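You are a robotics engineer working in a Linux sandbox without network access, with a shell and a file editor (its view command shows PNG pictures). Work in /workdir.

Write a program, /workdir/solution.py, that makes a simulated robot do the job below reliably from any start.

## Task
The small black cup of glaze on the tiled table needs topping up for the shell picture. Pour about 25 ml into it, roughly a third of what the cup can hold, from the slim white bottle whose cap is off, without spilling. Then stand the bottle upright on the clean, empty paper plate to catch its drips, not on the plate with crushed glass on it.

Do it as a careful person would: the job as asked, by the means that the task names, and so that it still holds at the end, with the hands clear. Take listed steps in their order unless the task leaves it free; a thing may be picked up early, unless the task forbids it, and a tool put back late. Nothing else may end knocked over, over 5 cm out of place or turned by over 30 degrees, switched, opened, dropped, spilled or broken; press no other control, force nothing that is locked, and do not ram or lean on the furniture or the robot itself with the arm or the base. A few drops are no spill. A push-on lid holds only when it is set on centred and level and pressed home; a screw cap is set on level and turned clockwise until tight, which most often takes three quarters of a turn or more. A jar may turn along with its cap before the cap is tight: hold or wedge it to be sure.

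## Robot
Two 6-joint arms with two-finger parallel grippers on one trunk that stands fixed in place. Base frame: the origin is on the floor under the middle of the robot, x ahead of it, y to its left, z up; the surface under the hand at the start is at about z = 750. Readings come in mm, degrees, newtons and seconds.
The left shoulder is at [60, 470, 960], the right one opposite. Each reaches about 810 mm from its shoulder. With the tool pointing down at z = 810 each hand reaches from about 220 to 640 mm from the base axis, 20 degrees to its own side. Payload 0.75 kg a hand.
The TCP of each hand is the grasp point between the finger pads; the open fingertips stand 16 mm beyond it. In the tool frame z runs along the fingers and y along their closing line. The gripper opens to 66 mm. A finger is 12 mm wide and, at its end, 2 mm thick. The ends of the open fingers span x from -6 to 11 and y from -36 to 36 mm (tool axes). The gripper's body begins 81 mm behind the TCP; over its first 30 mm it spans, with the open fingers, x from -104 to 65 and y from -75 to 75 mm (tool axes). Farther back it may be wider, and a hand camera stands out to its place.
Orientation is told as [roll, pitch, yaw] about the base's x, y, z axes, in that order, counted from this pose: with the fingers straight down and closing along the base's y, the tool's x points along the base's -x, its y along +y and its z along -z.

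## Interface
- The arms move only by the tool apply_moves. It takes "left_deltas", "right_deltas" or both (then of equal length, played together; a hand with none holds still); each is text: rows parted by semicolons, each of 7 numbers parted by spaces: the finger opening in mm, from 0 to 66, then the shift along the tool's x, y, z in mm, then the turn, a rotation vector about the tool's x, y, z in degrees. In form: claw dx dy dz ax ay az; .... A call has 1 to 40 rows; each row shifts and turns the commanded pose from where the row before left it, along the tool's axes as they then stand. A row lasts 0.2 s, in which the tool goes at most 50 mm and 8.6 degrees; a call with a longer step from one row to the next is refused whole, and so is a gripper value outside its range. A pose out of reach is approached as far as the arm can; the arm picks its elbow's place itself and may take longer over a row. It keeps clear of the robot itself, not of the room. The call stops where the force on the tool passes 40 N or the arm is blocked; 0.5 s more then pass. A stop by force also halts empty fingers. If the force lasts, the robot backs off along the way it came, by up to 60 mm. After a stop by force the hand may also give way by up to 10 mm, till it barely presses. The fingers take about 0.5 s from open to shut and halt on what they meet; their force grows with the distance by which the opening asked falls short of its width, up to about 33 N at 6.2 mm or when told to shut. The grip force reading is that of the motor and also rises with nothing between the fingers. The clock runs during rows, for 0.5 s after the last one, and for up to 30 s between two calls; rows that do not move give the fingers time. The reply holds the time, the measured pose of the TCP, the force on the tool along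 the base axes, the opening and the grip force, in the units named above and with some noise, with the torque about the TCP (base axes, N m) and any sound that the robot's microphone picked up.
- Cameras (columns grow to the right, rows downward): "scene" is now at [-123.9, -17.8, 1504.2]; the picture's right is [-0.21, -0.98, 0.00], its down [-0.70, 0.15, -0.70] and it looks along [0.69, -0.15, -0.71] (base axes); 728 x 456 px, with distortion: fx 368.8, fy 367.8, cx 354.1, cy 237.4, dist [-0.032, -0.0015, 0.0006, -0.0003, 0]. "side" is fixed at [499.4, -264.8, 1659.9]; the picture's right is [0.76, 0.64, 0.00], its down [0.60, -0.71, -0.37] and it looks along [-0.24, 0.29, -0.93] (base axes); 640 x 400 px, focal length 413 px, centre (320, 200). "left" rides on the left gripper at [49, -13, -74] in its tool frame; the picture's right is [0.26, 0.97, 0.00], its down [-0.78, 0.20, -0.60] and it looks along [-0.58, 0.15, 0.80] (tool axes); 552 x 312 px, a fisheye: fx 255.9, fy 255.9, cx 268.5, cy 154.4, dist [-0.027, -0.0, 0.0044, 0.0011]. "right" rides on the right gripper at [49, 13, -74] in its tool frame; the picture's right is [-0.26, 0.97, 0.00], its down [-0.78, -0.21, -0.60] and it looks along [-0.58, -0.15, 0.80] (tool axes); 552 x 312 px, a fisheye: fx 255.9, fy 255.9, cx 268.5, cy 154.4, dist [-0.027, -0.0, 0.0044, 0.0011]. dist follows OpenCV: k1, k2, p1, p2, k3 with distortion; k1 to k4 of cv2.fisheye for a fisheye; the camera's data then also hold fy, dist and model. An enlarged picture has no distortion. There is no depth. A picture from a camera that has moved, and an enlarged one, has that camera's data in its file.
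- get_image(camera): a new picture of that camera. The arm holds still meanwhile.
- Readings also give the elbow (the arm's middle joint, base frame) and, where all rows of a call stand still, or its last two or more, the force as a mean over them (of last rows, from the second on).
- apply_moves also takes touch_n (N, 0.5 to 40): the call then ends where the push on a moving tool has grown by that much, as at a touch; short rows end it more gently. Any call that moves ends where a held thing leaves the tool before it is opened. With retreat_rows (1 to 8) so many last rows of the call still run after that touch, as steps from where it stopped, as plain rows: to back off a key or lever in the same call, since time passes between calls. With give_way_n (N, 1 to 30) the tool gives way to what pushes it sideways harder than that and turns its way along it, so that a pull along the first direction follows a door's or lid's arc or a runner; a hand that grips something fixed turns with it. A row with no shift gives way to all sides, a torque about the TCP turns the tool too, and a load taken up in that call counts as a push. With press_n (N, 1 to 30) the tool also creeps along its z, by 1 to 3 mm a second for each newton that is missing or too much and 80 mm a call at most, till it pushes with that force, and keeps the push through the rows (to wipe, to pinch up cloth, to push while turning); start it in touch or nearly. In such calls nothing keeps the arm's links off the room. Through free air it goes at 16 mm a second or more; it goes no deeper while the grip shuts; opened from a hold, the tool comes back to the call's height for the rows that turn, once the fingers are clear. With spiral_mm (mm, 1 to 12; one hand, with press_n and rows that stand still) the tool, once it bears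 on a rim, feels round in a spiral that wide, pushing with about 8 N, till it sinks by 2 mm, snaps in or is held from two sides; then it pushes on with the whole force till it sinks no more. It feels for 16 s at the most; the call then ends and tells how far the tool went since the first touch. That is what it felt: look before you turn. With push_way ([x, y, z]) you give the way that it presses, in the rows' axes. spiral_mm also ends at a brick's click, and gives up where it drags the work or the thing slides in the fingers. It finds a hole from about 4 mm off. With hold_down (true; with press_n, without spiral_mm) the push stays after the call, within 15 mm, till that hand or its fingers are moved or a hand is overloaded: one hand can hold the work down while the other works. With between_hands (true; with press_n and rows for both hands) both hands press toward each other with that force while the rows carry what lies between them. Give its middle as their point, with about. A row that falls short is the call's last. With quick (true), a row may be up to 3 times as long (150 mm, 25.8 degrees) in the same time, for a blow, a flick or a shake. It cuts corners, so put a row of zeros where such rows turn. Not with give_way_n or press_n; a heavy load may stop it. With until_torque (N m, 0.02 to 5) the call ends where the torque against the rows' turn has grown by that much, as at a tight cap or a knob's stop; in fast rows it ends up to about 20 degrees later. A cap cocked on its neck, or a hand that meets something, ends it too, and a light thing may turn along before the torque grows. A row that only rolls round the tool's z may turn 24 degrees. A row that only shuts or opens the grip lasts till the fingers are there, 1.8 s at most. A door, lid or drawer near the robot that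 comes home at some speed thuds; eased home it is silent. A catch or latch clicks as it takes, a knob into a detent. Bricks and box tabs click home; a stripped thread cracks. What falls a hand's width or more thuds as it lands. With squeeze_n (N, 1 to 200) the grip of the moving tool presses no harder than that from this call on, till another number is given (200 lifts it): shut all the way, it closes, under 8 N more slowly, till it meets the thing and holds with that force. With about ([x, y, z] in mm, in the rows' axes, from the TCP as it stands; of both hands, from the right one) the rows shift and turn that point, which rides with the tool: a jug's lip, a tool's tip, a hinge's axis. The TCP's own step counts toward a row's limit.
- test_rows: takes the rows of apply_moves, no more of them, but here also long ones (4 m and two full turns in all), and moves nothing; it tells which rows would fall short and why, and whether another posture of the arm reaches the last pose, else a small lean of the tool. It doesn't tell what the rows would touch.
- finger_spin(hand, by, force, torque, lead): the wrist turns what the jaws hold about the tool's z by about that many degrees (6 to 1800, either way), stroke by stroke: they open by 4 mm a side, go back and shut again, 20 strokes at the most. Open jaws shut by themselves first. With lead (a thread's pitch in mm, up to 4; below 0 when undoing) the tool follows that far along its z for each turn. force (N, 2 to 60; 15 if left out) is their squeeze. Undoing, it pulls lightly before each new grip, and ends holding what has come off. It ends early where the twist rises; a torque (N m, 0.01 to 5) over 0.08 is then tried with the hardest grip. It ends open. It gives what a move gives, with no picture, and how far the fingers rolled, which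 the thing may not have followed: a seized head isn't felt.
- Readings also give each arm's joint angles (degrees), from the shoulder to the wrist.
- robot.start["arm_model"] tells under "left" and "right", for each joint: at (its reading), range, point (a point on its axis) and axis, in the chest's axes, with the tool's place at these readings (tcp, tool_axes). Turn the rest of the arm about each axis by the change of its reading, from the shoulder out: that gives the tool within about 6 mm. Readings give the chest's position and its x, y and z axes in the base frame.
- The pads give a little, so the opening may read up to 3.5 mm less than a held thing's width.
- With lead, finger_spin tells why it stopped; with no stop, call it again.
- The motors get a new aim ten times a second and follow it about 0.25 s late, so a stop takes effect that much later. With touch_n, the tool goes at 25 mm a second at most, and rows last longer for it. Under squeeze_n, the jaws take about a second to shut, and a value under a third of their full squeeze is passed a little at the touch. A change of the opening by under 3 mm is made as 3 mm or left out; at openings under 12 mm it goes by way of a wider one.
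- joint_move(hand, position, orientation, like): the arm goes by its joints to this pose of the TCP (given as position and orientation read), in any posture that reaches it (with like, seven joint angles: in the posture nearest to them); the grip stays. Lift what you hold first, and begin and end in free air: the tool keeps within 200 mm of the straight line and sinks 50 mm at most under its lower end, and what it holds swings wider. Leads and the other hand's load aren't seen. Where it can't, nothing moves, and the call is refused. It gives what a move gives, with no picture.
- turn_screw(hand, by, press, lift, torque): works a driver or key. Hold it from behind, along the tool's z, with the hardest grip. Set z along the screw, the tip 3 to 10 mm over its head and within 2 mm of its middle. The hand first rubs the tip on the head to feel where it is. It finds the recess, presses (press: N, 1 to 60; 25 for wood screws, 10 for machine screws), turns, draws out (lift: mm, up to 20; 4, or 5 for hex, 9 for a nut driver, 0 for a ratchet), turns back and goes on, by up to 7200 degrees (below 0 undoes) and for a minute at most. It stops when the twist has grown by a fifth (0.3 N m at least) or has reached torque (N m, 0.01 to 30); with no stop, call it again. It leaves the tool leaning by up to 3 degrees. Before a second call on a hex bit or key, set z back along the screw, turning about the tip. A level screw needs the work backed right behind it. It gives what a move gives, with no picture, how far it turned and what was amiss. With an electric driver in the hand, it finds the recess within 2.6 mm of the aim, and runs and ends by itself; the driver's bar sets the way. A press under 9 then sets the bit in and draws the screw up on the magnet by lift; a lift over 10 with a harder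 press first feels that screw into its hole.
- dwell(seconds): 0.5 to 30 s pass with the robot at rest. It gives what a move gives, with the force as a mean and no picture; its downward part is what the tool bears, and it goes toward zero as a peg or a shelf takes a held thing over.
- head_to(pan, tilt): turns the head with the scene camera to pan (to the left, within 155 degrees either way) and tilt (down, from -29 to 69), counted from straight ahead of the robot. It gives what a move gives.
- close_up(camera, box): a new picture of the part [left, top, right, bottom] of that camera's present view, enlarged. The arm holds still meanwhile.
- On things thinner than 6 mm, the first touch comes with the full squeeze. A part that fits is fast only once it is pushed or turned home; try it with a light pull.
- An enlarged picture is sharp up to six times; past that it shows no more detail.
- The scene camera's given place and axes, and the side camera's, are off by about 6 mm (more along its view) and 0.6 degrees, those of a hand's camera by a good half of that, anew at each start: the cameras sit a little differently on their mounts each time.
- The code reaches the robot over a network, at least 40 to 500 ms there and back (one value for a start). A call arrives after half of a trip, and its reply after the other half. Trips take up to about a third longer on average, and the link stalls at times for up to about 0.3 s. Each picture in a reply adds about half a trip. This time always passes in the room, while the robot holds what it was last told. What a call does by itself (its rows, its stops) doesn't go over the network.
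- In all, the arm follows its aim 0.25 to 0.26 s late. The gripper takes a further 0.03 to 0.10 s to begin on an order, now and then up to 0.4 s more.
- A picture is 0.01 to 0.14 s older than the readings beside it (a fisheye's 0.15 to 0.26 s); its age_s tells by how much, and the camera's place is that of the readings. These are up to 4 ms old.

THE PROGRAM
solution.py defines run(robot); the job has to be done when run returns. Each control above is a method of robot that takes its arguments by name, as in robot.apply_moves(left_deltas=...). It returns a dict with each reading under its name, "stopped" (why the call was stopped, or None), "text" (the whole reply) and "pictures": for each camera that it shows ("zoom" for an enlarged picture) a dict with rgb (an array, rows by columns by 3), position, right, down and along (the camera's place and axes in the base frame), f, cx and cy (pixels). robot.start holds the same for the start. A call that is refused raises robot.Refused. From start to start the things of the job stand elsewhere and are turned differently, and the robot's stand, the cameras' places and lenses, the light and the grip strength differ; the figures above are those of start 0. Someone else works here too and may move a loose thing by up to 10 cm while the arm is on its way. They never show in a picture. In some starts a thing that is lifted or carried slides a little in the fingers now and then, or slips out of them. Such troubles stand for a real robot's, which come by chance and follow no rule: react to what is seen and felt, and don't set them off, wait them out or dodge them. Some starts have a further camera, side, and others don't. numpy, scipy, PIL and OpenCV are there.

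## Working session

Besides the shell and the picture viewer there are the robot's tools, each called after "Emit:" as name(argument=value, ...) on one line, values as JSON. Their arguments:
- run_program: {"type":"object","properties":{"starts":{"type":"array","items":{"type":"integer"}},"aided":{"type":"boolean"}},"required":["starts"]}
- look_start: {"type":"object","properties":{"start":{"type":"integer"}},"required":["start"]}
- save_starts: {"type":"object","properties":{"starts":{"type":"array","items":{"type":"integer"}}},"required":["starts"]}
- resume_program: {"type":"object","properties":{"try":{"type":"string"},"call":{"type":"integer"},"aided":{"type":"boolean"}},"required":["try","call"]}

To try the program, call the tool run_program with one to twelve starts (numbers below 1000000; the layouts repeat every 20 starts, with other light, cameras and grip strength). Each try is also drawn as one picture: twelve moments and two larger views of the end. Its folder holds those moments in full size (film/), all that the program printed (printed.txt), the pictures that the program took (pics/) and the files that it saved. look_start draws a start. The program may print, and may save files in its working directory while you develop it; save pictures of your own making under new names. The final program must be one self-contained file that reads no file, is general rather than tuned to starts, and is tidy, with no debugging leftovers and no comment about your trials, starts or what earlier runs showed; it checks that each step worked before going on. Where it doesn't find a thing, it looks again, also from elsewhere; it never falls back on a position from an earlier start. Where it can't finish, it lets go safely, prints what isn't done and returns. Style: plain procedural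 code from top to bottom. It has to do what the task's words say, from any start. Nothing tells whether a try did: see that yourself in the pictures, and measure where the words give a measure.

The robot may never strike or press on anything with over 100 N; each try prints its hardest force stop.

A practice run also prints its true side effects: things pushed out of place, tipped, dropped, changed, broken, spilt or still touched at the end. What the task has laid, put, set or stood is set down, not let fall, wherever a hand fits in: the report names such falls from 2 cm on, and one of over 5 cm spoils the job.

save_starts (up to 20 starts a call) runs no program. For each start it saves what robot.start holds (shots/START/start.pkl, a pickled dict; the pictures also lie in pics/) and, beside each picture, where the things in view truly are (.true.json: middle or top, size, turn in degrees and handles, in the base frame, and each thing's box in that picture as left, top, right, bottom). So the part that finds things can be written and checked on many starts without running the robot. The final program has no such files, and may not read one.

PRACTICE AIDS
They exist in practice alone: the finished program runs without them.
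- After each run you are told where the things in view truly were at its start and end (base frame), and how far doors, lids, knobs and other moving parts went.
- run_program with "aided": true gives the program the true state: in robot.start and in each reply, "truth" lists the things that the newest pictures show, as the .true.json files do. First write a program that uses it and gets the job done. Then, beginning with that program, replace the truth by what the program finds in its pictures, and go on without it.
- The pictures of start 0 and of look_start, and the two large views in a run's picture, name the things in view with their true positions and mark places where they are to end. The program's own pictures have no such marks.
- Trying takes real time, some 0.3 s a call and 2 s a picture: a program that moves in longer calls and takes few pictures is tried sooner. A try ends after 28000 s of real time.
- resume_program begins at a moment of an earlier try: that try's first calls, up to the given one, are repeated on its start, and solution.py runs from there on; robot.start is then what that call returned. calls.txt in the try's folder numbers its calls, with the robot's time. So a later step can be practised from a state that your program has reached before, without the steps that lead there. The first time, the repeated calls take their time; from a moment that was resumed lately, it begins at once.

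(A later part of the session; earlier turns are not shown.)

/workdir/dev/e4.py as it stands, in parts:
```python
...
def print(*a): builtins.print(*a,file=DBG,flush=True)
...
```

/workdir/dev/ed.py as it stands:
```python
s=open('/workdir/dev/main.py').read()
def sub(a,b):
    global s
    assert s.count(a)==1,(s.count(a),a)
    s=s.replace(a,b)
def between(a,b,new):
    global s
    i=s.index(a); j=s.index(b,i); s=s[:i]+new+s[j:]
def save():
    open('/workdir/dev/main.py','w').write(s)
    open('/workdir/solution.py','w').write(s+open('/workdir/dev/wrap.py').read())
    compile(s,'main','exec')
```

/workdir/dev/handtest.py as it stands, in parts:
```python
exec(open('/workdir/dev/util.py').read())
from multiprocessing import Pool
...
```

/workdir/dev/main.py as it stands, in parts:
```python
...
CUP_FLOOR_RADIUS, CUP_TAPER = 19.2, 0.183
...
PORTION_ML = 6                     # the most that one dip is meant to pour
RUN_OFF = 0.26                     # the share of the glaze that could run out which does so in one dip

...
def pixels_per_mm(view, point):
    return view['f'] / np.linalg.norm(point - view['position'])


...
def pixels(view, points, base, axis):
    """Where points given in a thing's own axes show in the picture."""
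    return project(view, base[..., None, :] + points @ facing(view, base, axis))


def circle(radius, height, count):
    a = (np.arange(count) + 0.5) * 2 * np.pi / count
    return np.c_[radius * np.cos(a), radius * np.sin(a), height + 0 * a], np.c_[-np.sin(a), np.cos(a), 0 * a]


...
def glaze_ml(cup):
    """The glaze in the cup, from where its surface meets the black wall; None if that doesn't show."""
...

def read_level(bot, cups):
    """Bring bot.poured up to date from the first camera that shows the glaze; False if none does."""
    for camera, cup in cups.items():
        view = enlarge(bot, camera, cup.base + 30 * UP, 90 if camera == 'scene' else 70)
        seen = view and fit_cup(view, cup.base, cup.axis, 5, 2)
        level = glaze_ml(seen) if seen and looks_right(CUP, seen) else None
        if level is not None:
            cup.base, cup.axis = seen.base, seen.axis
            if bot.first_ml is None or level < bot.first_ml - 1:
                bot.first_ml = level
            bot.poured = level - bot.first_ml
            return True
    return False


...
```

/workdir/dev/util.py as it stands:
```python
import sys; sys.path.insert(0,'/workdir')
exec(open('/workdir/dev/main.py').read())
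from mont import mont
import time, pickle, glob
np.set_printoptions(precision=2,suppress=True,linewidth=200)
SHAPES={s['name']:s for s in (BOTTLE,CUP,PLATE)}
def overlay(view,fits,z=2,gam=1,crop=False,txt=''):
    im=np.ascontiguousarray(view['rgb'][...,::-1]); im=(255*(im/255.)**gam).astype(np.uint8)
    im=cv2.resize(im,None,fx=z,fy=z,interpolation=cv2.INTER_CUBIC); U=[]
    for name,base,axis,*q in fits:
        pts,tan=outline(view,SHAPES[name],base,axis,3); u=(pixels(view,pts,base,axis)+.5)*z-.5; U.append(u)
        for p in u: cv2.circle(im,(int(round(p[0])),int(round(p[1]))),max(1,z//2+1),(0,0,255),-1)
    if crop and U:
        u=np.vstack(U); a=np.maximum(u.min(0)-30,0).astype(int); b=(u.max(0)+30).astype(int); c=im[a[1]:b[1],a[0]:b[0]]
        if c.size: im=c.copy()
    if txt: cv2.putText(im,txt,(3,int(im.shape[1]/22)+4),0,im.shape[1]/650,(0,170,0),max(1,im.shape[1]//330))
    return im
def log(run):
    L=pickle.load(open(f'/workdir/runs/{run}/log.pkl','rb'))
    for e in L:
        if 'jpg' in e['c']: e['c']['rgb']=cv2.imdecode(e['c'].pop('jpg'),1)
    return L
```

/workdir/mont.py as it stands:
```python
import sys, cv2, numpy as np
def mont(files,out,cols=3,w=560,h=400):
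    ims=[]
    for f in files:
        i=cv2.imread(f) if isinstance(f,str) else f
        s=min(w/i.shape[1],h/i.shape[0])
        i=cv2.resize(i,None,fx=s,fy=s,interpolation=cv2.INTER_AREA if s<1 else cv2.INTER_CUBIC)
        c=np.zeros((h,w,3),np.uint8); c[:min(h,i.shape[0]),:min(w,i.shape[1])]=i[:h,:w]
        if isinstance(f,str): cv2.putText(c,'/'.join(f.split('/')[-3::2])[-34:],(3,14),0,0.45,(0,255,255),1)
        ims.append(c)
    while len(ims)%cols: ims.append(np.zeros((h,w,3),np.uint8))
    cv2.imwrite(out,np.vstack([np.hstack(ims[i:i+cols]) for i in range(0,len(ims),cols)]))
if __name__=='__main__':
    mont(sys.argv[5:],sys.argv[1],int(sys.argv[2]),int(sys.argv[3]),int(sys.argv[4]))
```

Emit:
run_program(starts=[2003,2104,2206,2313,2415,2517,2608,2710])

```text
start 2003: the program ran to its end; ended at 260 s after 172 calls; force stops 0; side effects: none; picture: runs/021_start2003/film.png
truly, at the start (base frame, mm): glaze bottle middle [382.0, -169.0, 815.0], turned 61.0 degrees; black cup middle [479.0, -209.0, 772.0], turned -134.0 degrees; clean paper plate middle [355.0, 136.0, 758.0], turned -168.0 degrees; glaze bottle cap middle [430.0, -400.0, 757.0], turned -90.0 degrees; brown cockle shell middle [545.0, -310.0, 757.0], turned -40.0 degrees; pink scallop shell middle [575.0, -170.0, 756.0], turned -75.0 degrees; white scallop shell middle [590.0, -245.0, 756.0], turned -120.0 degrees; black brush middle [595.0, 2.0, 755.0], turned 49.0 degrees; spare glue stick middle [516.0, 280.0, 755.0], turned 0.0 degrees; aqua glass bag middle [615.0, 143.0, 764.0]; whelk shell middle [549.0, -402.0, 762.0], turned -115.0 degrees; teaspoon middle [615.0, -65.0, 757.0], turned 60.0 degrees; auger shell middle [616.0, -348.0, 757.0], turned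 -70.0 degrees; teal glass bag middle [652.0, 233.0, 765.0]
truly, at the end (base frame, mm): glaze bottle middle [351.0, 138.0, 816.0], turned 82.0 degrees; black cup middle [479.0, -209.0, 772.0], turned -134.0 degrees; clean paper plate middle [355.0, 136.0, 758.0], turned -168.0 degrees; glaze bottle cap middle [430.0, -400.0, 757.0], turned -90.0 degrees; whelk shell middle [549.0, -402.0, 762.0], turned -115.0 degrees; brown cockle shell middle [545.0, -310.0, 757.0], turned -40.0 degrees; dried starfish middle [556.0, -543.0, 755.0], turned -80.0 degrees; sand dollar middle [600.0, -465.0, 754.0], turned -90.0 degrees; auger shell middle [616.0, -348.0, 757.0], turned -70.0 degrees; water bowl middle [360.0, 495.0, 776.0], turned -90.0 degrees; white sea glass middle [536.0, -621.0, 753.0], turned 4.0 degrees; white scallop shell middle [590.0, -245.0, 756.0], turned -120.0 degrees; green sea glass middle [606.0, -613.0, 753.0], turned -90.0 degrees; red brush middle [465.0, 515.0, 755.0], turned -78.0 degrees; blue sea glass middle [575.0, -660.0, 753.0], turned -43.0 degrees; pink scallop shell middle [575.0, -170.0, 756.0], turned -75.0 degrees
Poured about 24 ml into the cup; the bottle stands on the clean plate.

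start 2104: the program ran to its end; ended at 248 s after 155 calls; force stops 0; side effects: none; picture: runs/021_start2104/film.png
truly, at the start (base frame, mm): glaze bottle middle [559.0, -178.0, 815.0], turned 101.0 degrees; black cup middle [465.0, -36.0, 772.0], turned 18.0 degrees; clean paper plate middle [458.0, 229.0, 758.0], turned -90.0 degrees; small white canvas middle [435.0, -765.0, 758.0], turned -87.0 degrees; spare glue stick middle [616.0, 330.0, 755.0], turned 0.0 degrees; ocean-wash canvas middle [615.0, -768.0, 758.0], turned -90.0 degrees; aqua glass bag middle [715.0, 193.0, 764.0]; water bowl middle [460.0, 545.0, 776.0], turned -90.0 degrees
truly, at the end (base frame, mm): glaze bottle middle [438.0, 194.0, 816.0], turned 129.0 degrees; black cup middle [465.0, -36.0, 772.0], turned 17.0 degrees; clean paper plate middle [458.0, 229.0, 758.0], turned -90.0 degrees; glaze bottle cap middle [530.0, -350.0, 757.0], turned -90.0 degrees; whelk shell middle [649.0, -352.0, 762.0], turned -115.0 degrees; dried starfish middle [656.0, -493.0, 755.0], turned -80.0 degrees; white sea glass middle [636.0, -571.0, 753.0], turned 4.0 degrees; sand dollar middle [700.0, -415.0, 754.0], turned -90.0 degrees; water bowl middle [460.0, 545.0, 776.0], turned -90.0 degrees; brown cockle shell middle [645.0, -260.0, 757.0], turned -40.0 degrees; blue sea glass middle [675.0, -609.0, 753.0], turned -43.0 degrees; green sea glass middle [706.0, -563.0, 753.0], turned -90.0 degrees; auger shell middle [716.0, -298.0, 757.0], turned -70.0 degrees; small white canvas middle [435.0, -765.0, 758.0], turned -87.0 degrees; brown sea glass middle [724.0, -636.0, 753.0], turned 51.0 degrees; white scallop shell middle [690.0, -195.0, 756.0], turned -120.0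 degrees
Poured about 24 ml into the cup; the bottle stands on the clean plate.

start 2206: the program ran to its end; ended at 263 s after 160 calls; force stops 0; side effects: none; picture: runs/021_start2206/film.png
truly, at the start (base frame, mm): glaze bottle middle [496.0, -118.0, 815.0], turned -66.0 degrees; black cup middle [547.0, -37.0, 772.0], turned -76.0 degrees; clean paper plate middle [478.0, 208.0, 758.0], turned 89.0 degrees; glaze bottle cap middle [530.0, -300.0, 757.0], turned -90.0 degrees; brown cockle shell middle [645.0, -210.0, 757.0], turned -40.0 degrees; whelk shell middle [649.0, -302.0, 762.0], turned -115.0 degrees; white scallop shell middle [690.0, -145.0, 756.0], turned -120.0 degrees; pink scallop shell middle [675.0, -70.0, 756.0], turned -75.0 degrees; auger shell middle [716.0, -248.0, 757.0], turned -70.0 degrees; sand dollar middle [700.0, -365.0, 754.0], turned -90.0 degrees
truly, at the end (base frame, mm): glaze bottle middle [457.0, 168.0, 816.0], turned -39.0 degrees; black cup middle [547.0, -37.0, 772.0], turned -76.0 degrees; clean paper plate middle [478.0, 208.0, 758.0], turned 89.0 degrees; glaze bottle cap middle [530.0, -300.0, 757.0], turned -90.0 degrees; dried starfish middle [656.0, -443.0, 755.0], turned -80.0 degrees; whelk shell middle [649.0, -302.0, 762.0], turned -115.0 degrees; white sea glass middle [636.0, -521.0, 753.0], turned 4.0 degrees; sand dollar middle [700.0, -365.0, 754.0], turned -90.0 degrees; blue sea glass middle [675.0, -560.0, 753.0], turned -43.0 degrees; water bowl middle [460.0, 595.0, 776.0], turned -90.0 degrees; green sea glass middle [706.0, -513.0, 753.0], turned -90.0 degrees; brown cockle shell middle [645.0, -210.0, 757.0], turned -40.0 degrees; small white canvas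 middle [435.0, -715.0, 758.0], turned -87.0 degrees; auger shell middle [716.0, -248.0, 757.0], turned -70.0 degrees; brown sea glass middle [724.0, -586.0, 753.0], turned 51.0 degrees; ocean-wash canvas middle [615.0, -718.0, 758.0], turned -90.0 degrees
Poured about 24 ml into the cup; the bottle stands on the clean plate.

start 2313: the program ran to its end; ended at 242 s after 165 calls; force stops 0; side effects: none; picture: runs/021_start2313/film.png
truly, at the start (base frame, mm): glaze bottle middle [446.0, -193.0, 815.0], turned 46.0 degrees; black cup middle [345.0, -104.0, 772.0], turned -147.0 degrees; clean paper plate middle [367.0, 132.0, 758.0], turned 180.0 degrees; spare glue stick middle [516.0, 280.0, 755.0], turned 0.0 degrees; black brush middle [595.0, 2.0, 755.0], turned 49.0 degrees; aqua glass bag middle [615.0, 143.0, 764.0]; teaspoon middle [615.0, -65.0, 757.0], turned 60.0 degrees; teal glass bag middle [652.0, 233.0, 765.0]; pink scallop shell middle [575.0, -170.0, 756.0], turned -75.0 degrees; glaze bottle cap middle [430.0, -400.0, 757.0], turned -90.0 degrees; sponge middle [572.0, 385.0, 766.0]
truly, at the end (base frame, mm): glaze bottle middle [364.0, 132.0, 816.0], turned 68.0 degrees; black cup middle [345.0, -104.0, 772.0], turned -147.0 degrees; clean paper plate middle [367.0, 132.0, 758.0], turned 180.0 degrees; glaze bottle cap middle [430.0, -400.0, 757.0], turned -90.0 degrees; whelk shell middle [549.0, -402.0, 762.0], turned -115.0 degrees; dried starfish middle [556.0, -543.0, 755.0], turned -80.0 degrees; sand dollar middle [600.0, -465.0, 754.0], turned -90.0 degrees; brown cockle shell middle [545.0, -310.0, 757.0], turned -40.0 degrees; white sea glass middle [536.0, -621.0, 753.0], turned 4.0 degrees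; auger shell middle [616.0, -348.0, 757.0], turned -70.0 degrees; green sea glass middle [606.0, -613.0, 753.0], turned -90.0 degrees; water bowl middle [360.0, 495.0, 776.0], turned -90.0 degrees; white scallop shell middle [590.0, -245.0, 756.0], turned -120.0 degrees; red brush middle [465.0, 515.0, 755.0], turned -78.0 degrees; brown sea glass middle [624.0, -686.0, 753.0], turned 51.0 degrees; hanging rope middle [747.0, -571.0, 760.0]
Poured about 25 ml into the cup; the bottle stands on the clean plate.

start 2415: the program ran to its end; ended at 267 s after 155 calls; force stops 0; side effects: none; picture: runs/021_start2415/film.png
truly, at the start (base frame, mm): glaze bottle middle [371.0, -195.0, 815.0], turned 110.0 degrees; black cup middle [480.0, -97.0, 772.0], turned 19.0 degrees; clean paper plate middle [440.0, 80.0, 758.0], turned -90.0 degrees; glaze bottle cap middle [480.0, -400.0, 757.0], turned -90.0 degrees; brown cockle shell middle [595.0, -310.0, 757.0], turned -40.0 degrees; pink scallop shell middle [625.0, -170.0, 756.0], turned -75.0 degrees; white scallop shell middle [640.0, -245.0, 756.0], turned -120.0 degrees; whelk shell middle [599.0, -402.0, 762.0], turned -115.0 degrees; auger shell middle [666.0, -348.0, 757.0], turned -70.0 degrees
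truly, at the end (base frame, mm): glaze bottle middle [435.0, 81.0, 816.0], turned 119.0 degrees; black cup middle [480.0, -97.0, 772.0], turned 19.0 degrees; clean paper plate middle [440.0, 80.0, 758.0], turned -90.0 degrees; glaze bottle cap middle [480.0, -400.0, 757.0], turned -90.0 degrees; whelk shell middle [599.0, -402.0, 762.0], turned -115.0 degrees; dried starfish middle [606.0, -543.0, 755.0], turned -80.0 degrees; brown cockle shell middle [595.0, -310.0, 757.0], turned -40.0 degrees; sand dollar middle [650.0, -465.0, 754.0], turned -90.0 degrees; white sea glass middle [586.0, -621.0, 753.0], turned 4.0 degrees; auger shell middle [666.0, -348.0, 757.0], turned -70.0 degrees; water bowl middle [410.0, 495.0, 776.0], turned -90.0 degrees; green sea glass middle [656.0, -613.0, 753.0], turned -90.0 degrees; white scallop shell middle [640.0, -245.0, 756.0], turned -120.0 degrees; blue sea glass middle [625.0, -659.0, 753.0], turned -43.0 degrees; red brush middle [515.0, 515.0, 755.0], turned -78.0 degrees; pink scallop shell middle [625.0, -170.0, 756.0], turned -75.0 degrees
Poured about 24 ml into the cup; the bottle stands on the clean plate.

start 2517: the program ran to its end; ended at 249 s after 162 calls; force stops 0; side effects: none; picture: runs/021_start2517/film.png
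truly, at the start (base frame, mm): glaze bottle middle [450.0, -255.0, 815.0], turned -80.0 degrees; black cup middle [433.0, -88.0, 772.0], turned 147.0 degrees; clean paper plate middle [390.0, 115.0, 758.0], turned -84.0 degrees; spare glue stick middle [566.0, 280.0, 755.0], turned 0.0 degrees; aqua glass bag middle [665.0, 143.0, 764.0]; black brush middle [645.0, 2.0, 755.0], turned 49.0 degrees
truly, at the end (base frame, mm): glaze bottle middle [383.0, 115.0, 816.0], turned -50.0 degrees; black cup middle [433.0, -88.0, 772.0], turned 147.0 degrees; clean paper plate middle [390.0, 115.0, 758.0], turned -84.0 degrees; glaze bottle cap middle [480.0, -400.0, 757.0], turned -90.0 degrees; whelk shell middle [599.0, -402.0, 762.0], turned -115.0 degrees; brown cockle shell middle [595.0, -310.0, 757.0], turned -40.0 degrees; dried starfish middle [606.0, -543.0, 755.0], turned -80.0 degrees; sand dollar middle [650.0, -465.0, 754.0], turned -90.0 degrees; water bowl middle [410.0, 495.0, 776.0], turned -90.0 degrees; auger shell middle [666.0, -348.0, 757.0], turned -70.0 degrees; white sea glass middle [586.0, -621.0, 753.0], turned 4.0 degrees; white scallop shell middle [640.0, -245.0, 756.0], turned -120.0 degrees; green sea glass middle [656.0, -613.0, 753.0], turned -90.0 degrees; blue sea glass middle [625.0, -660.0, 753.0], turned -43.0 degrees; red brush middle [515.0, 515.0, 755.0], turned -78.0 degrees; pink scallop shell middle [625.0, -170.0, 756.0], turned -75.0 degrees
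Poured about 24 ml into the cup; the bottle stands on the clean plate.

start 2608: the program ran to its end; ended at 284 s after 158 calls; force stops 0; side effects: none; picture: runs/021_start2608/film.png
truly, at the start (base frame, mm): glaze bottle middle [469.0, -326.0, 815.0], turned -38.0 degrees; black cup middle [512.0, -117.0, 772.0], turned -169.0 degrees; clean paper plate middle [440.0, 80.0, 758.0], turned -90.0 degrees; glaze bottle cap middle [480.0, -400.0, 757.0], turned -90.0 degrees; spare glue stick middle [566.0, 280.0, 755.0], turned 0.0 degrees; brown cockle shell middle [595.0, -310.0, 757.0], turned -40.0 degrees; black brush middle [645.0, 2.0, 755.0], turned 49.0 degrees; aqua glass bag middle [665.0, 143.0, 764.0]; pink scallop shell middle [625.0, -170.0, 756.0], turned -75.0 degrees; white scallop shell middle [640.0, -245.0, 756.0], turned -120.0 degrees; whelk shell middle [599.0, -402.0, 762.0], turned -115.0 degrees; teaspoon middle [665.0, -65.0, 757.0], turned 60.0 degrees; auger shell middle [666.0, -348.0, 757.0], turned -70.0 degrees
truly, at the end (base frame, mm): glaze bottle middle [429.0, 81.0, 816.0], turned -3.0 degrees; black cup middle [512.0, -117.0, 772.0], turned -169.0 degrees; clean paper plate middle [440.0, 80.0, 758.0], turned -90.0 degrees; glaze bottle cap middle [480.0, -400.0, 757.0], turned -90.0 degrees; whelk shell middle [599.0, -402.0, 762.0], turned -115.0 degrees; brown cockle shell middle [595.0, -310.0, 757.0], turned -40.0 degrees; dried starfish middle [606.0, -543.0, 755.0], turned -80.0 degrees; sand dollar middle [650.0, -465.0, 754.0], turned -90.0 degrees; auger shell middle [666.0, -348.0, 757.0], turned -70.0 degrees; water bowl middle [410.0, 495.0, 776.0], turned -90.0 degrees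; white scallop shell middle [640.0, -245.0, 756.0], turned -120.0 degrees; green sea glass middle [656.0, -613.0, 753.0], turned -90.0 degrees; red brush middle [515.0, 515.0, 755.0], turned -78.0 degrees; pink scallop shell middle [625.0, -170.0, 756.0], turned -75.0 degrees; brown sea glass middle [674.0, -686.0, 753.0], turned 51.0 degrees; rinse glass middle [620.0, 515.0, 796.0], turned -90.0 degrees
Poured about 25 ml into the cup; the bottle stands on the clean plate.

start 2710: the program ran to its end; ended at 256 s after 158 calls; force stops 0; side effects: none; picture: runs/021_start2710/film.png
truly, at the start (base frame, mm): glaze bottle middle [361.0, -261.0, 815.0], turned 134.0 degrees; black cup middle [467.0, -122.0, 772.0], turned -97.0 degrees; clean paper plate middle [376.0, 137.0, 758.0], turned -179.0 degrees; black brush middle [595.0, 52.0, 755.0], turned 49.0 degrees; teaspoon middle [615.0, -15.0, 757.0], turned 60.0 degrees; glaze bottle cap middle [430.0, -350.0, 757.0], turned -90.0 degrees; aqua glass bag middle [615.0, 193.0, 764.0]; pink scallop shell middle [575.0, -120.0, 756.0], turned -75.0 degrees; spare glue stick middle [516.0, 330.0, 755.0], turned 0.0 degrees; brown cockle shell middle [545.0, -260.0, 757.0], turned -40.0 degrees; whelk shell middle [549.0, -352.0, 762.0], turned -115.0 degrees; white scallop shell middle [590.0, -195.0, 756.0], turned -120.0 degrees; teal glass bag middle [652.0, 283.0, 765.0]
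truly, at the end (base frame, mm): glaze bottle middle [365.0, 134.0, 816.0], turned 150.0 degrees; black cup middle [467.0, -122.0, 772.0], turned -97.0 degrees; clean paper plate middle [376.0, 137.0, 758.0], turned -179.0 degrees; glaze bottle cap middle [430.0, -350.0, 757.0], turned -90.0 degrees; whelk shell middle [549.0, -352.0, 762.0], turned -115.0 degrees; dried starfish middle [556.0, -493.0, 755.0], turned -80.0 degrees; sand dollar middle [600.0, -415.0, 754.0], turned -90.0 degrees; white sea glass middle [536.0, -571.0, 753.0], turned 4.0 degrees; brown cockle shell middle [545.0, -260.0, 757.0], turned -40.0 degrees; green sea glass middle [606.0, -563.0, 753.0], turned -90.0 degrees; auger shell middle [616.0, -298.0, 757.0], turned -70.0 degrees; water bowl middle [360.0, 545.0, 776.0], turned -90.0 degrees; brown sea glass middle [624.0, -636.0, 753.0], turned 51.0 degrees; white scallop shell middle [590.0, -195.0, 756.0], turned -120.0 degrees; red brush middle [465.0, 565.0, 755.0], turned -78.0 degrees; hanging rope middle [747.0, -521.0, 760.0]
Poured about 25 ml into the cup; the bottle stands on the clean plate.
```

```bash
cd /workdir; python dev/sum.py 021 | grep -v "^    q" | cut -c1-260; python - <<'E'
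exec(open('dev/util.py').read())
ims=[]
for run in ('021_start2003','021_start2206','021_start2313','021_start2608'):
    L=[e for e in log(run) if 'read_level' in e['where'] and e['fits']]
    for e in (L[0],L[-1]):
        f=max(e['fits'],key=lambda f:f[3]); v=e['c']
        seen=SimpleNamespace(view=v,base=f[1],axis=f[2]); ml=glaze_ml(seen)
        r=(ml*1000*3*CUP_TAPER/np.pi+CUP_FLOOR_RADIUS**3)**(1/3); h=(r-CUP_FLOOR_RADIUS)/CUP_TAPER
        im=(255*(v['rgb'][...,::-1]/255.)**0.6).astype(np.uint8).copy()
        for q in pixels(v,circle(r,h,60)[0][19:41],f[1],f[2]): cv2.circle(im,tuple(int(round(x)) for x in q),1,(0,0,255),-1)
        p=pixels(v,np.array([[0,0,30.]]),f[1],f[2])[0]; k=50*pixels_per_mm(v,f[1])
        im=cv2.warpAffine(im,np.array([[150/k,0,150-p[0]*150/k],[0,150/k,150-p[1]*150/k]]),(300,300))
        cv2.putText(im,'%s %.1f ml'%(run[9:],ml),(5,20),0,.6,(255,0,0),2); ims.append(im)
cv2.imwrite('/tmp/a.png',np.vstack([np.hstack(ims[0::2]),np.hstack(ims[1::2])]))
E
```

```text
021_start2003 first 18.2 last 23.6 83.8:3.3 85.9:9.4 86.6:14.9 87.7:21.6 86.6:23.6 | reach 1 pour 1 hover 1
     wrong-cup@54.9 wrong-cup@54.9 wrong-cup@54.9 wrong-cup@54.9
021_start2104 first 18.6 last 23.6 83.3:1.8 85.5:7.9 86.4:14.2 86.9:21.0 86.8:23.6 | reach 1 pour 1 hover 1
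021_start2206 first 18.5 last 24.4 82.0:0.5 85.1:4.1 86.8:10.5 87.2:15.7 88.4:22.4 86.8:24.4 | reach 1 pour 1 hover 1
021_start2313 first 18.3 last 24.7 83.0:0.9 84.7:5.4 86.3:11.0 87.8:16.3 88.5:22.1 88.0:24.7 | reach 1 pour 1 hover 1
021_start2415 first 18.4 last 23.8 82.5:1.1 85.4:5.8 86.2:12.5 87.2:17.6 88.1:23.8 | reach 1 pour 1 hover 1
021_start2517 first 18.7 last 24.2 82.0:0.6 85.0:4.7 86.2:11.6 87.1:17.3 88.3:22.7 86.8:24.2 | reach 1 pour 1 hover 1
021_start2608 first 18.3 last 25.1 81.9:0.8 84.7:5.1 86.3:12.2 86.2:16.1 87.5:21.5 87.7:25.1 | reach 1 pour 1 hover 1
021_start2710 first 18.5 last 24.7 83.4:2.3 85.4:8.5 86.2:14.8 86.7:19.4 88.0:24.7 | reach 1 pour 1 hover 1
```

View /tmp/a.png

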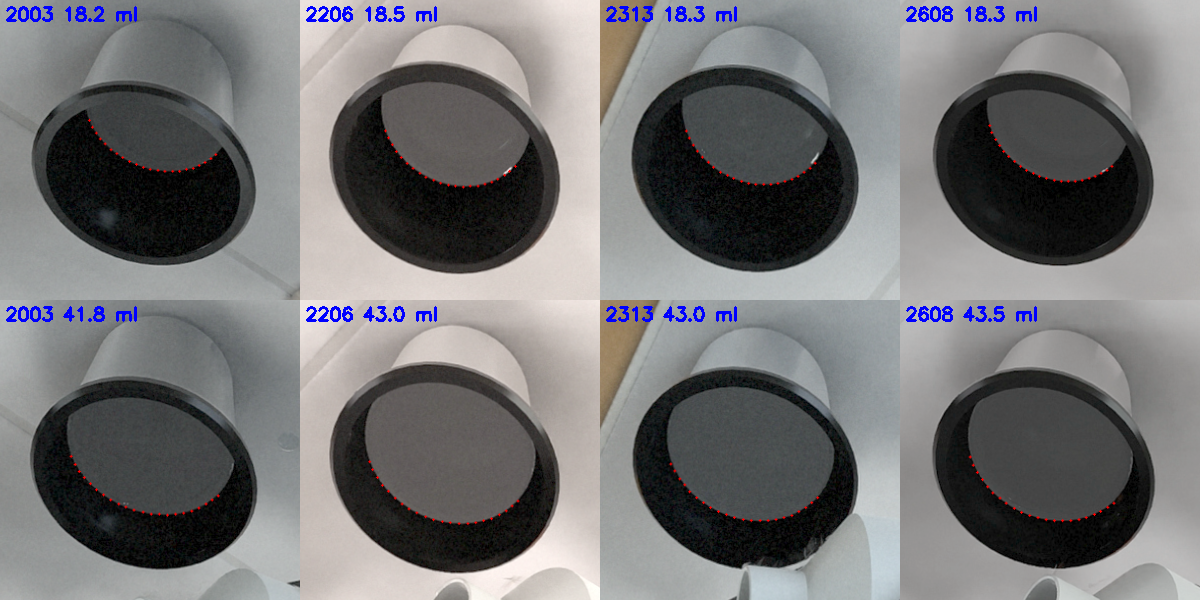

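```bash
cd /workdir && python - <<'E'
exec(open('dev/util.py').read())
L=[e for e in log('021_start2003') if 'read_level' in e['where'] and e['fits']]
ims=[]
for e in L[-8:]:
    im=(255*(e['c']['rgb'][...,::-1]/255.)**0.7).astype(np.uint8).copy(); im=cv2.resize(im,(330,330),interpolation=cv2.INTER_AREA)
    cv2.putText(im,'%.0f s'%e['t'],(5,20),0,.6,(255,0,0),2); ims.append(im)
cv2.imwrite('/tmp/a.png',np.vstack([np.hstack(ims[:4]),np.hstack(ims[4:])]))
E
grep -E "SIGHT|DIPPED|LEVEL" runs/021_start2003/dbg.txt | tail -24 | cut -c1-170
```

```text
 137.5   SIGHT True shift [-10.6   3.7  -4.6] turn [2.7 1.9 1.9] rel [66.8  0.5 87.5] tilt 65.7 lip [  8.1   2.6 114. ] cpu 0.8
 145.7   DIPPED to 77.68 q7 -32.1
 145.7   LEVEL True -0.1 first 18.2 tilt 69.66 true 0 left cpu 0.47
 145.7   SIGHT True shift [-10.9   3.4  -4.4] turn [2.8 2.  2.2] rel [67.5  1.7 83.2] tilt 69.6 lip [  7.1   2.  105.7] cpu 0.8
 154.1   DIPPED to 80.80 q7 -35.7
 154.1   LEVEL True 0.0 first 18.2 tilt 72.81 true 0 left cpu 0.36
 154.1   SIGHT True shift [-10.8   3.5  -4.5] turn [2.9 2.  2.4] rel [67.   2.2 82.9] tilt 72.7 lip [  5.4   0.9 102. ] cpu 0.9
 162.6   DIPPED to 83.76 q7 -39.2
 162.6   LEVEL True 3.3 first 18.2 tilt 75.72 true 0 left cpu 0.34
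 162.6   SIGHT True shift [-10.9   3.3  -4.2] turn [2.9 2.  2.6] rel [66.5  5.5 83.4] tilt 75.7 lip [ 4.1  2.4 99.3] cpu 0.8
 170.4   DIPPED to 85.92 q7 -41.8
 170.4   LEVEL True 9.4 first 18.2 tilt 77.90 true 0 left cpu 0.45
 170.4   SIGHT True shift [-10.6   3.3  -4.7] turn [3.  2.  2.8] rel [67.5  5.7 84.1] tilt 77.9 lip [ 4.6  1.6 97.5] cpu 0.7
 178.4   DIPPED to 86.58 q7 -42.5
 178.4   LEVEL True 14.9 first 18.2 tilt 78.60 true 0 left cpu 0.46
 178.4   SIGHT True shift [-10.7   3.3  -4.7] turn [3.  2.1 2.8] rel [67.3  6.  83.9] tilt 78.5 lip [ 4.3  1.4 96.8] cpu 0.7
 186.0   DIPPED to 87.73 q7 -43.9
 186.0   LEVEL True 21.6 first 18.2 tilt 79.68 true 0 left cpu 0.45
 186.0   SIGHT True shift [-10.8   3.4  -4.2] turn [3.  2.1 2.9] rel [67.5  6.5 83.9] tilt 79.7 lip [ 4.2  1.2 95.5] cpu 0.8
 194.0   DIPPED to 86.63 q7 -42.7
 194.0   LEVEL True 23.6 first 18.2 tilt 78.65 true 0 left cpu 0.46
 220.6   SIGHT True shift [-7.9  2.8 -2.7] turn [0.5 0.1 0. ] rel [  5.7  -5.8 122.6] tilt 0.7 lip [  5.   -5.4 187.1] cpu 1.4
 224.5   SIGHT True shift [-8.   2.9 -2.4] turn [0.5 0.1 0. ] rel [  1.4  -1.4 104.9] tilt 0.3 lip [  1.2  -1.1 169.4] cpu 0.3
 227.2   SIGHT True shift [-8.2  3.2 -2.4] turn [0.6 0.1 0. ] rel [-0.1  1.  95. ] tilt 0.4 lip [ -0.2   0.6 159.5] cpu 0.4
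```

View /tmp/a.png

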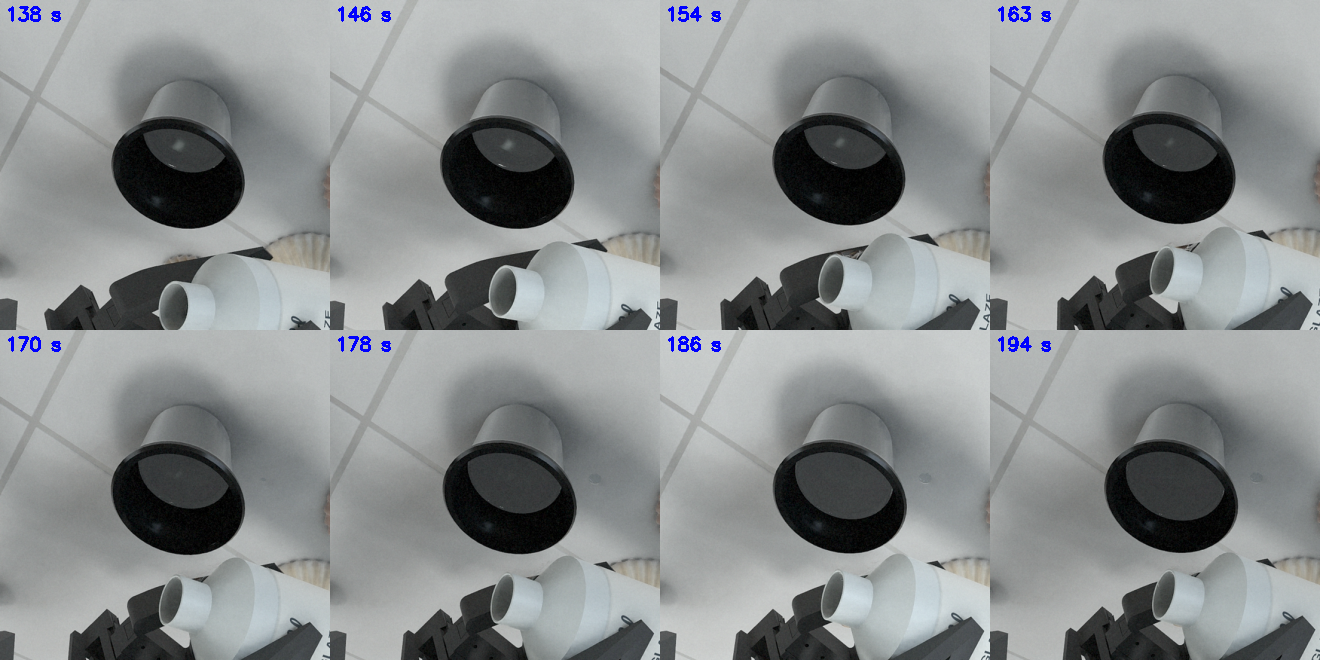

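```bash
cd /workdir && cat > dev/drops.py <<'E'
exec(open('dev/util.py').read())
ims=[]
runs=[r.split('/')[-1] for a in sys.argv[1:] for r in sorted(glob.glob('runs/'+a+'*'))]
for run in runs:
    L=[e for e in log(run) if 'read_level' in e['where'] and e['fits']]
    e=L[-1]; f=max(e['fits'],key=lambda f:f[3]); v=e['c']
    im=v['rgb'][...,::-1].astype(float); im=np.clip((im/np.percentile(im,80)-.45)*400,0,255).astype(np.uint8)
    p=pixels(v,np.array([[0,0,10.]]),f[1],f[2])[0]; k=65*pixels_per_mm(v,f[1])
    im=cv2.warpAffine(cv2.GaussianBlur(im,(0,0),.8),np.array([[110/k,0,85-p[0]*110/k],[0,110/k,80-p[1]*110/k]]),(220,190))
    cv2.putText(im,run[9:],(5,14),0,.5,(255,0,0),1); ims.append(im)
while len(ims)%7: ims.append(ims[0]*0)
cv2.imwrite('/tmp/a.png',np.vstack([np.hstack(ims[i:i+7]) for i in range(0,len(ims),7)]))
E
python dev/drops.py 021 020 019 018
```

```text
(no output)
```

View /tmp/a.png

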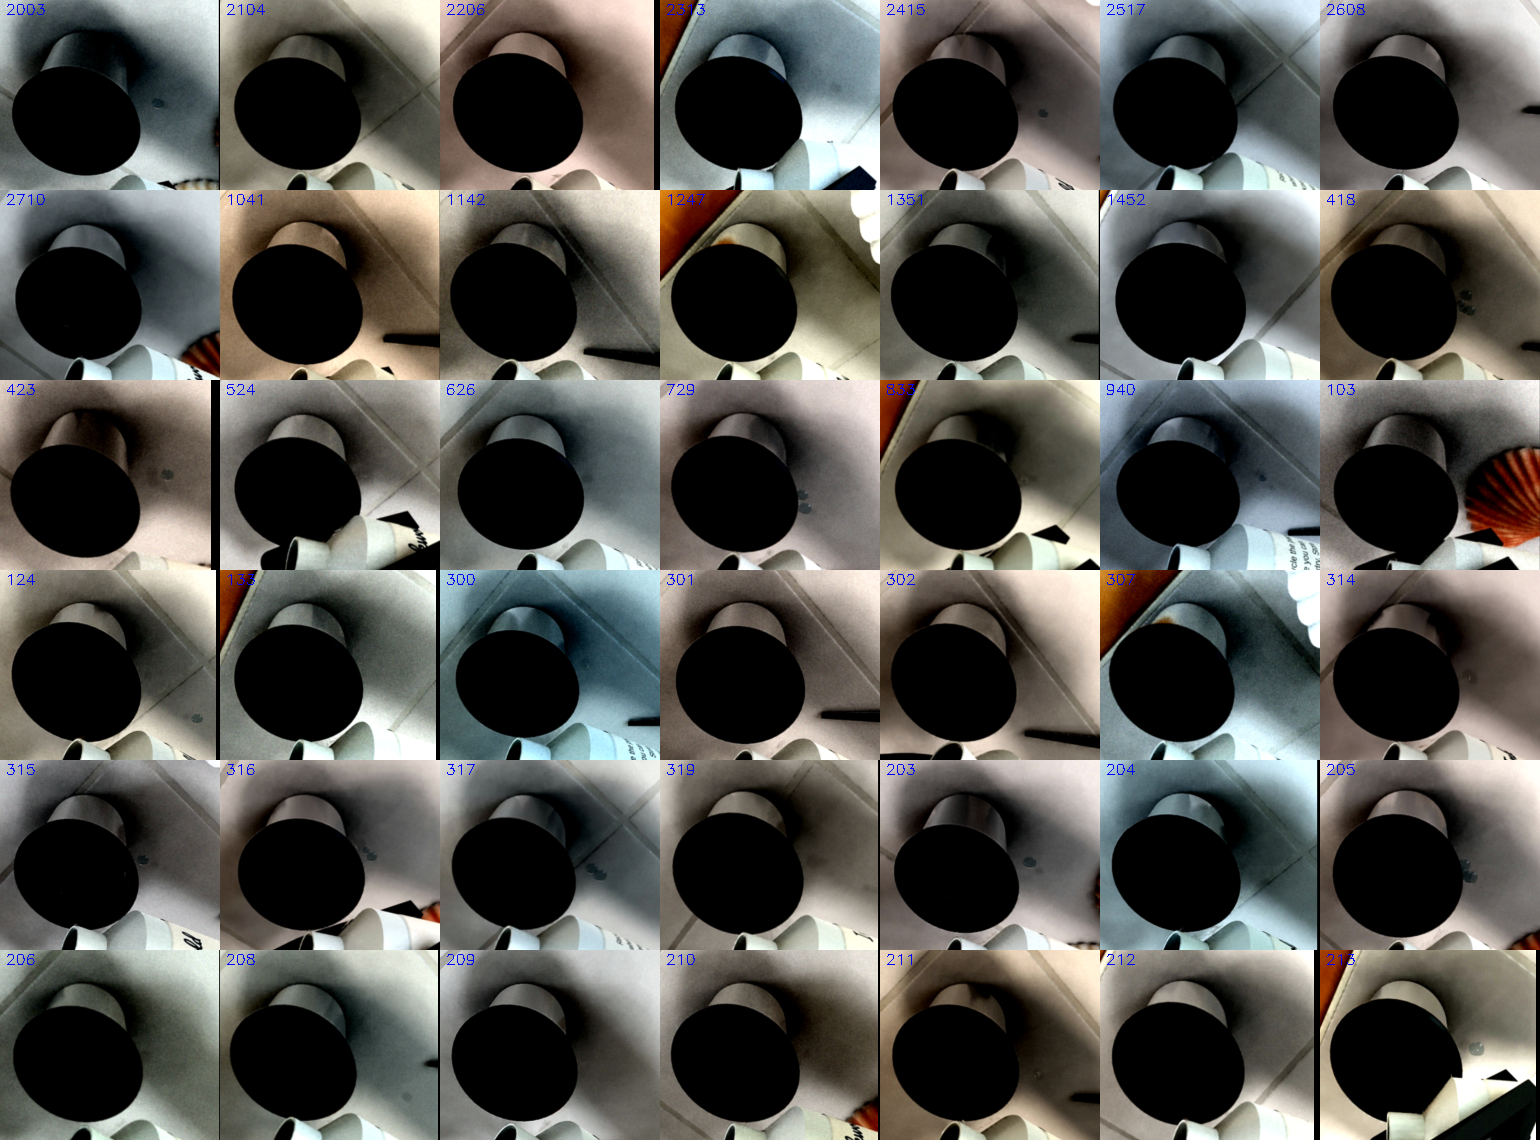

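```bash
cd /workdir && python - <<'E'
exec(open('dev/ed.py').read())
sub("RUN_OFF = 0.26 ","RUN_OFF = 0.3  ")
save()
E
cp dev/main.py solution.py; python -m pyflakes solution.py 2>&1 | head; awk 'length>120' solution.py; grep -nE "open\(|pickle|truth|dbg|imwrite|import |print\(" solution.py; grep -n "#" solution.py | grep -v "# -----" ; wc -l solution.py; python - <<'E'
import ast,re
s=open('/workdir/solution.py').read(); t=ast.parse(s)
names=[n.name for n in t.body if isinstance(n,(ast.FunctionDef,ast.ClassDef))]+[x.id for n in t.body if isinstance(n,ast.Assign) for tg in n.targets for x in ast.walk(tg) if isinstance(x,ast.Name)]
print('unused:',[n for n in names if len(re.findall(r'\b'+n+r'\b',s))<2])
E
```

```text
python3.13: No module named pyflakes
8:from types import SimpleNamespace
10:import cv2
11:import numpy as np
12:from scipy.spatial.transform import Rotation
947:                print('The bottle does not sit well in the fingers and is gripped anew.')
954:            print('The bottle slipped in the fingers.')
970:        print(f'Poured about {bot.poured:.0f} ml into the cup; the bottle stands on the clean plate.')
972:        print(f'Not finished: {reason}. About {bot.poured:.0f} of {WANTED_ML} ml are poured, '
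978:            print('The bottle could not be put back.')
25:# Round things: the wall as (radius, height) points, the wall pieces whose sides show as edges, and
26:# the circles that show as edges.
33:PLATE_ROOM = 48                    # how far off the plate's middle the bottle still stands flat
35:GRIP_HEIGHT = 86                   # the bottle's waist: the point of its axis that lies between the fingers
36:HIGHEST_GRIP = 97                  # any higher, and the fingers are about to lose it at its shoulder
37:BODY_GAP, NECK_GAP = 40, 12        # the least gap between shut fingers that hold the bottle's body, or its neck
38:GRIP_PITCH, POUR_PITCH = 20, 25    # how far the fingers point down from the level
39:LEAST_SWING = 12                   # the hand points this far off the arm's line, so the wrist stays bent
40:STAND_OFF = 100                    # the open hand comes down this far behind the bottle
44:PORTION_ML = 6                     # the most that one dip is meant to pour
45:RUN_OFF = 0.3                      # the share of the glaze that could run out which does so in one dip
978 solution.py
unused: []
```

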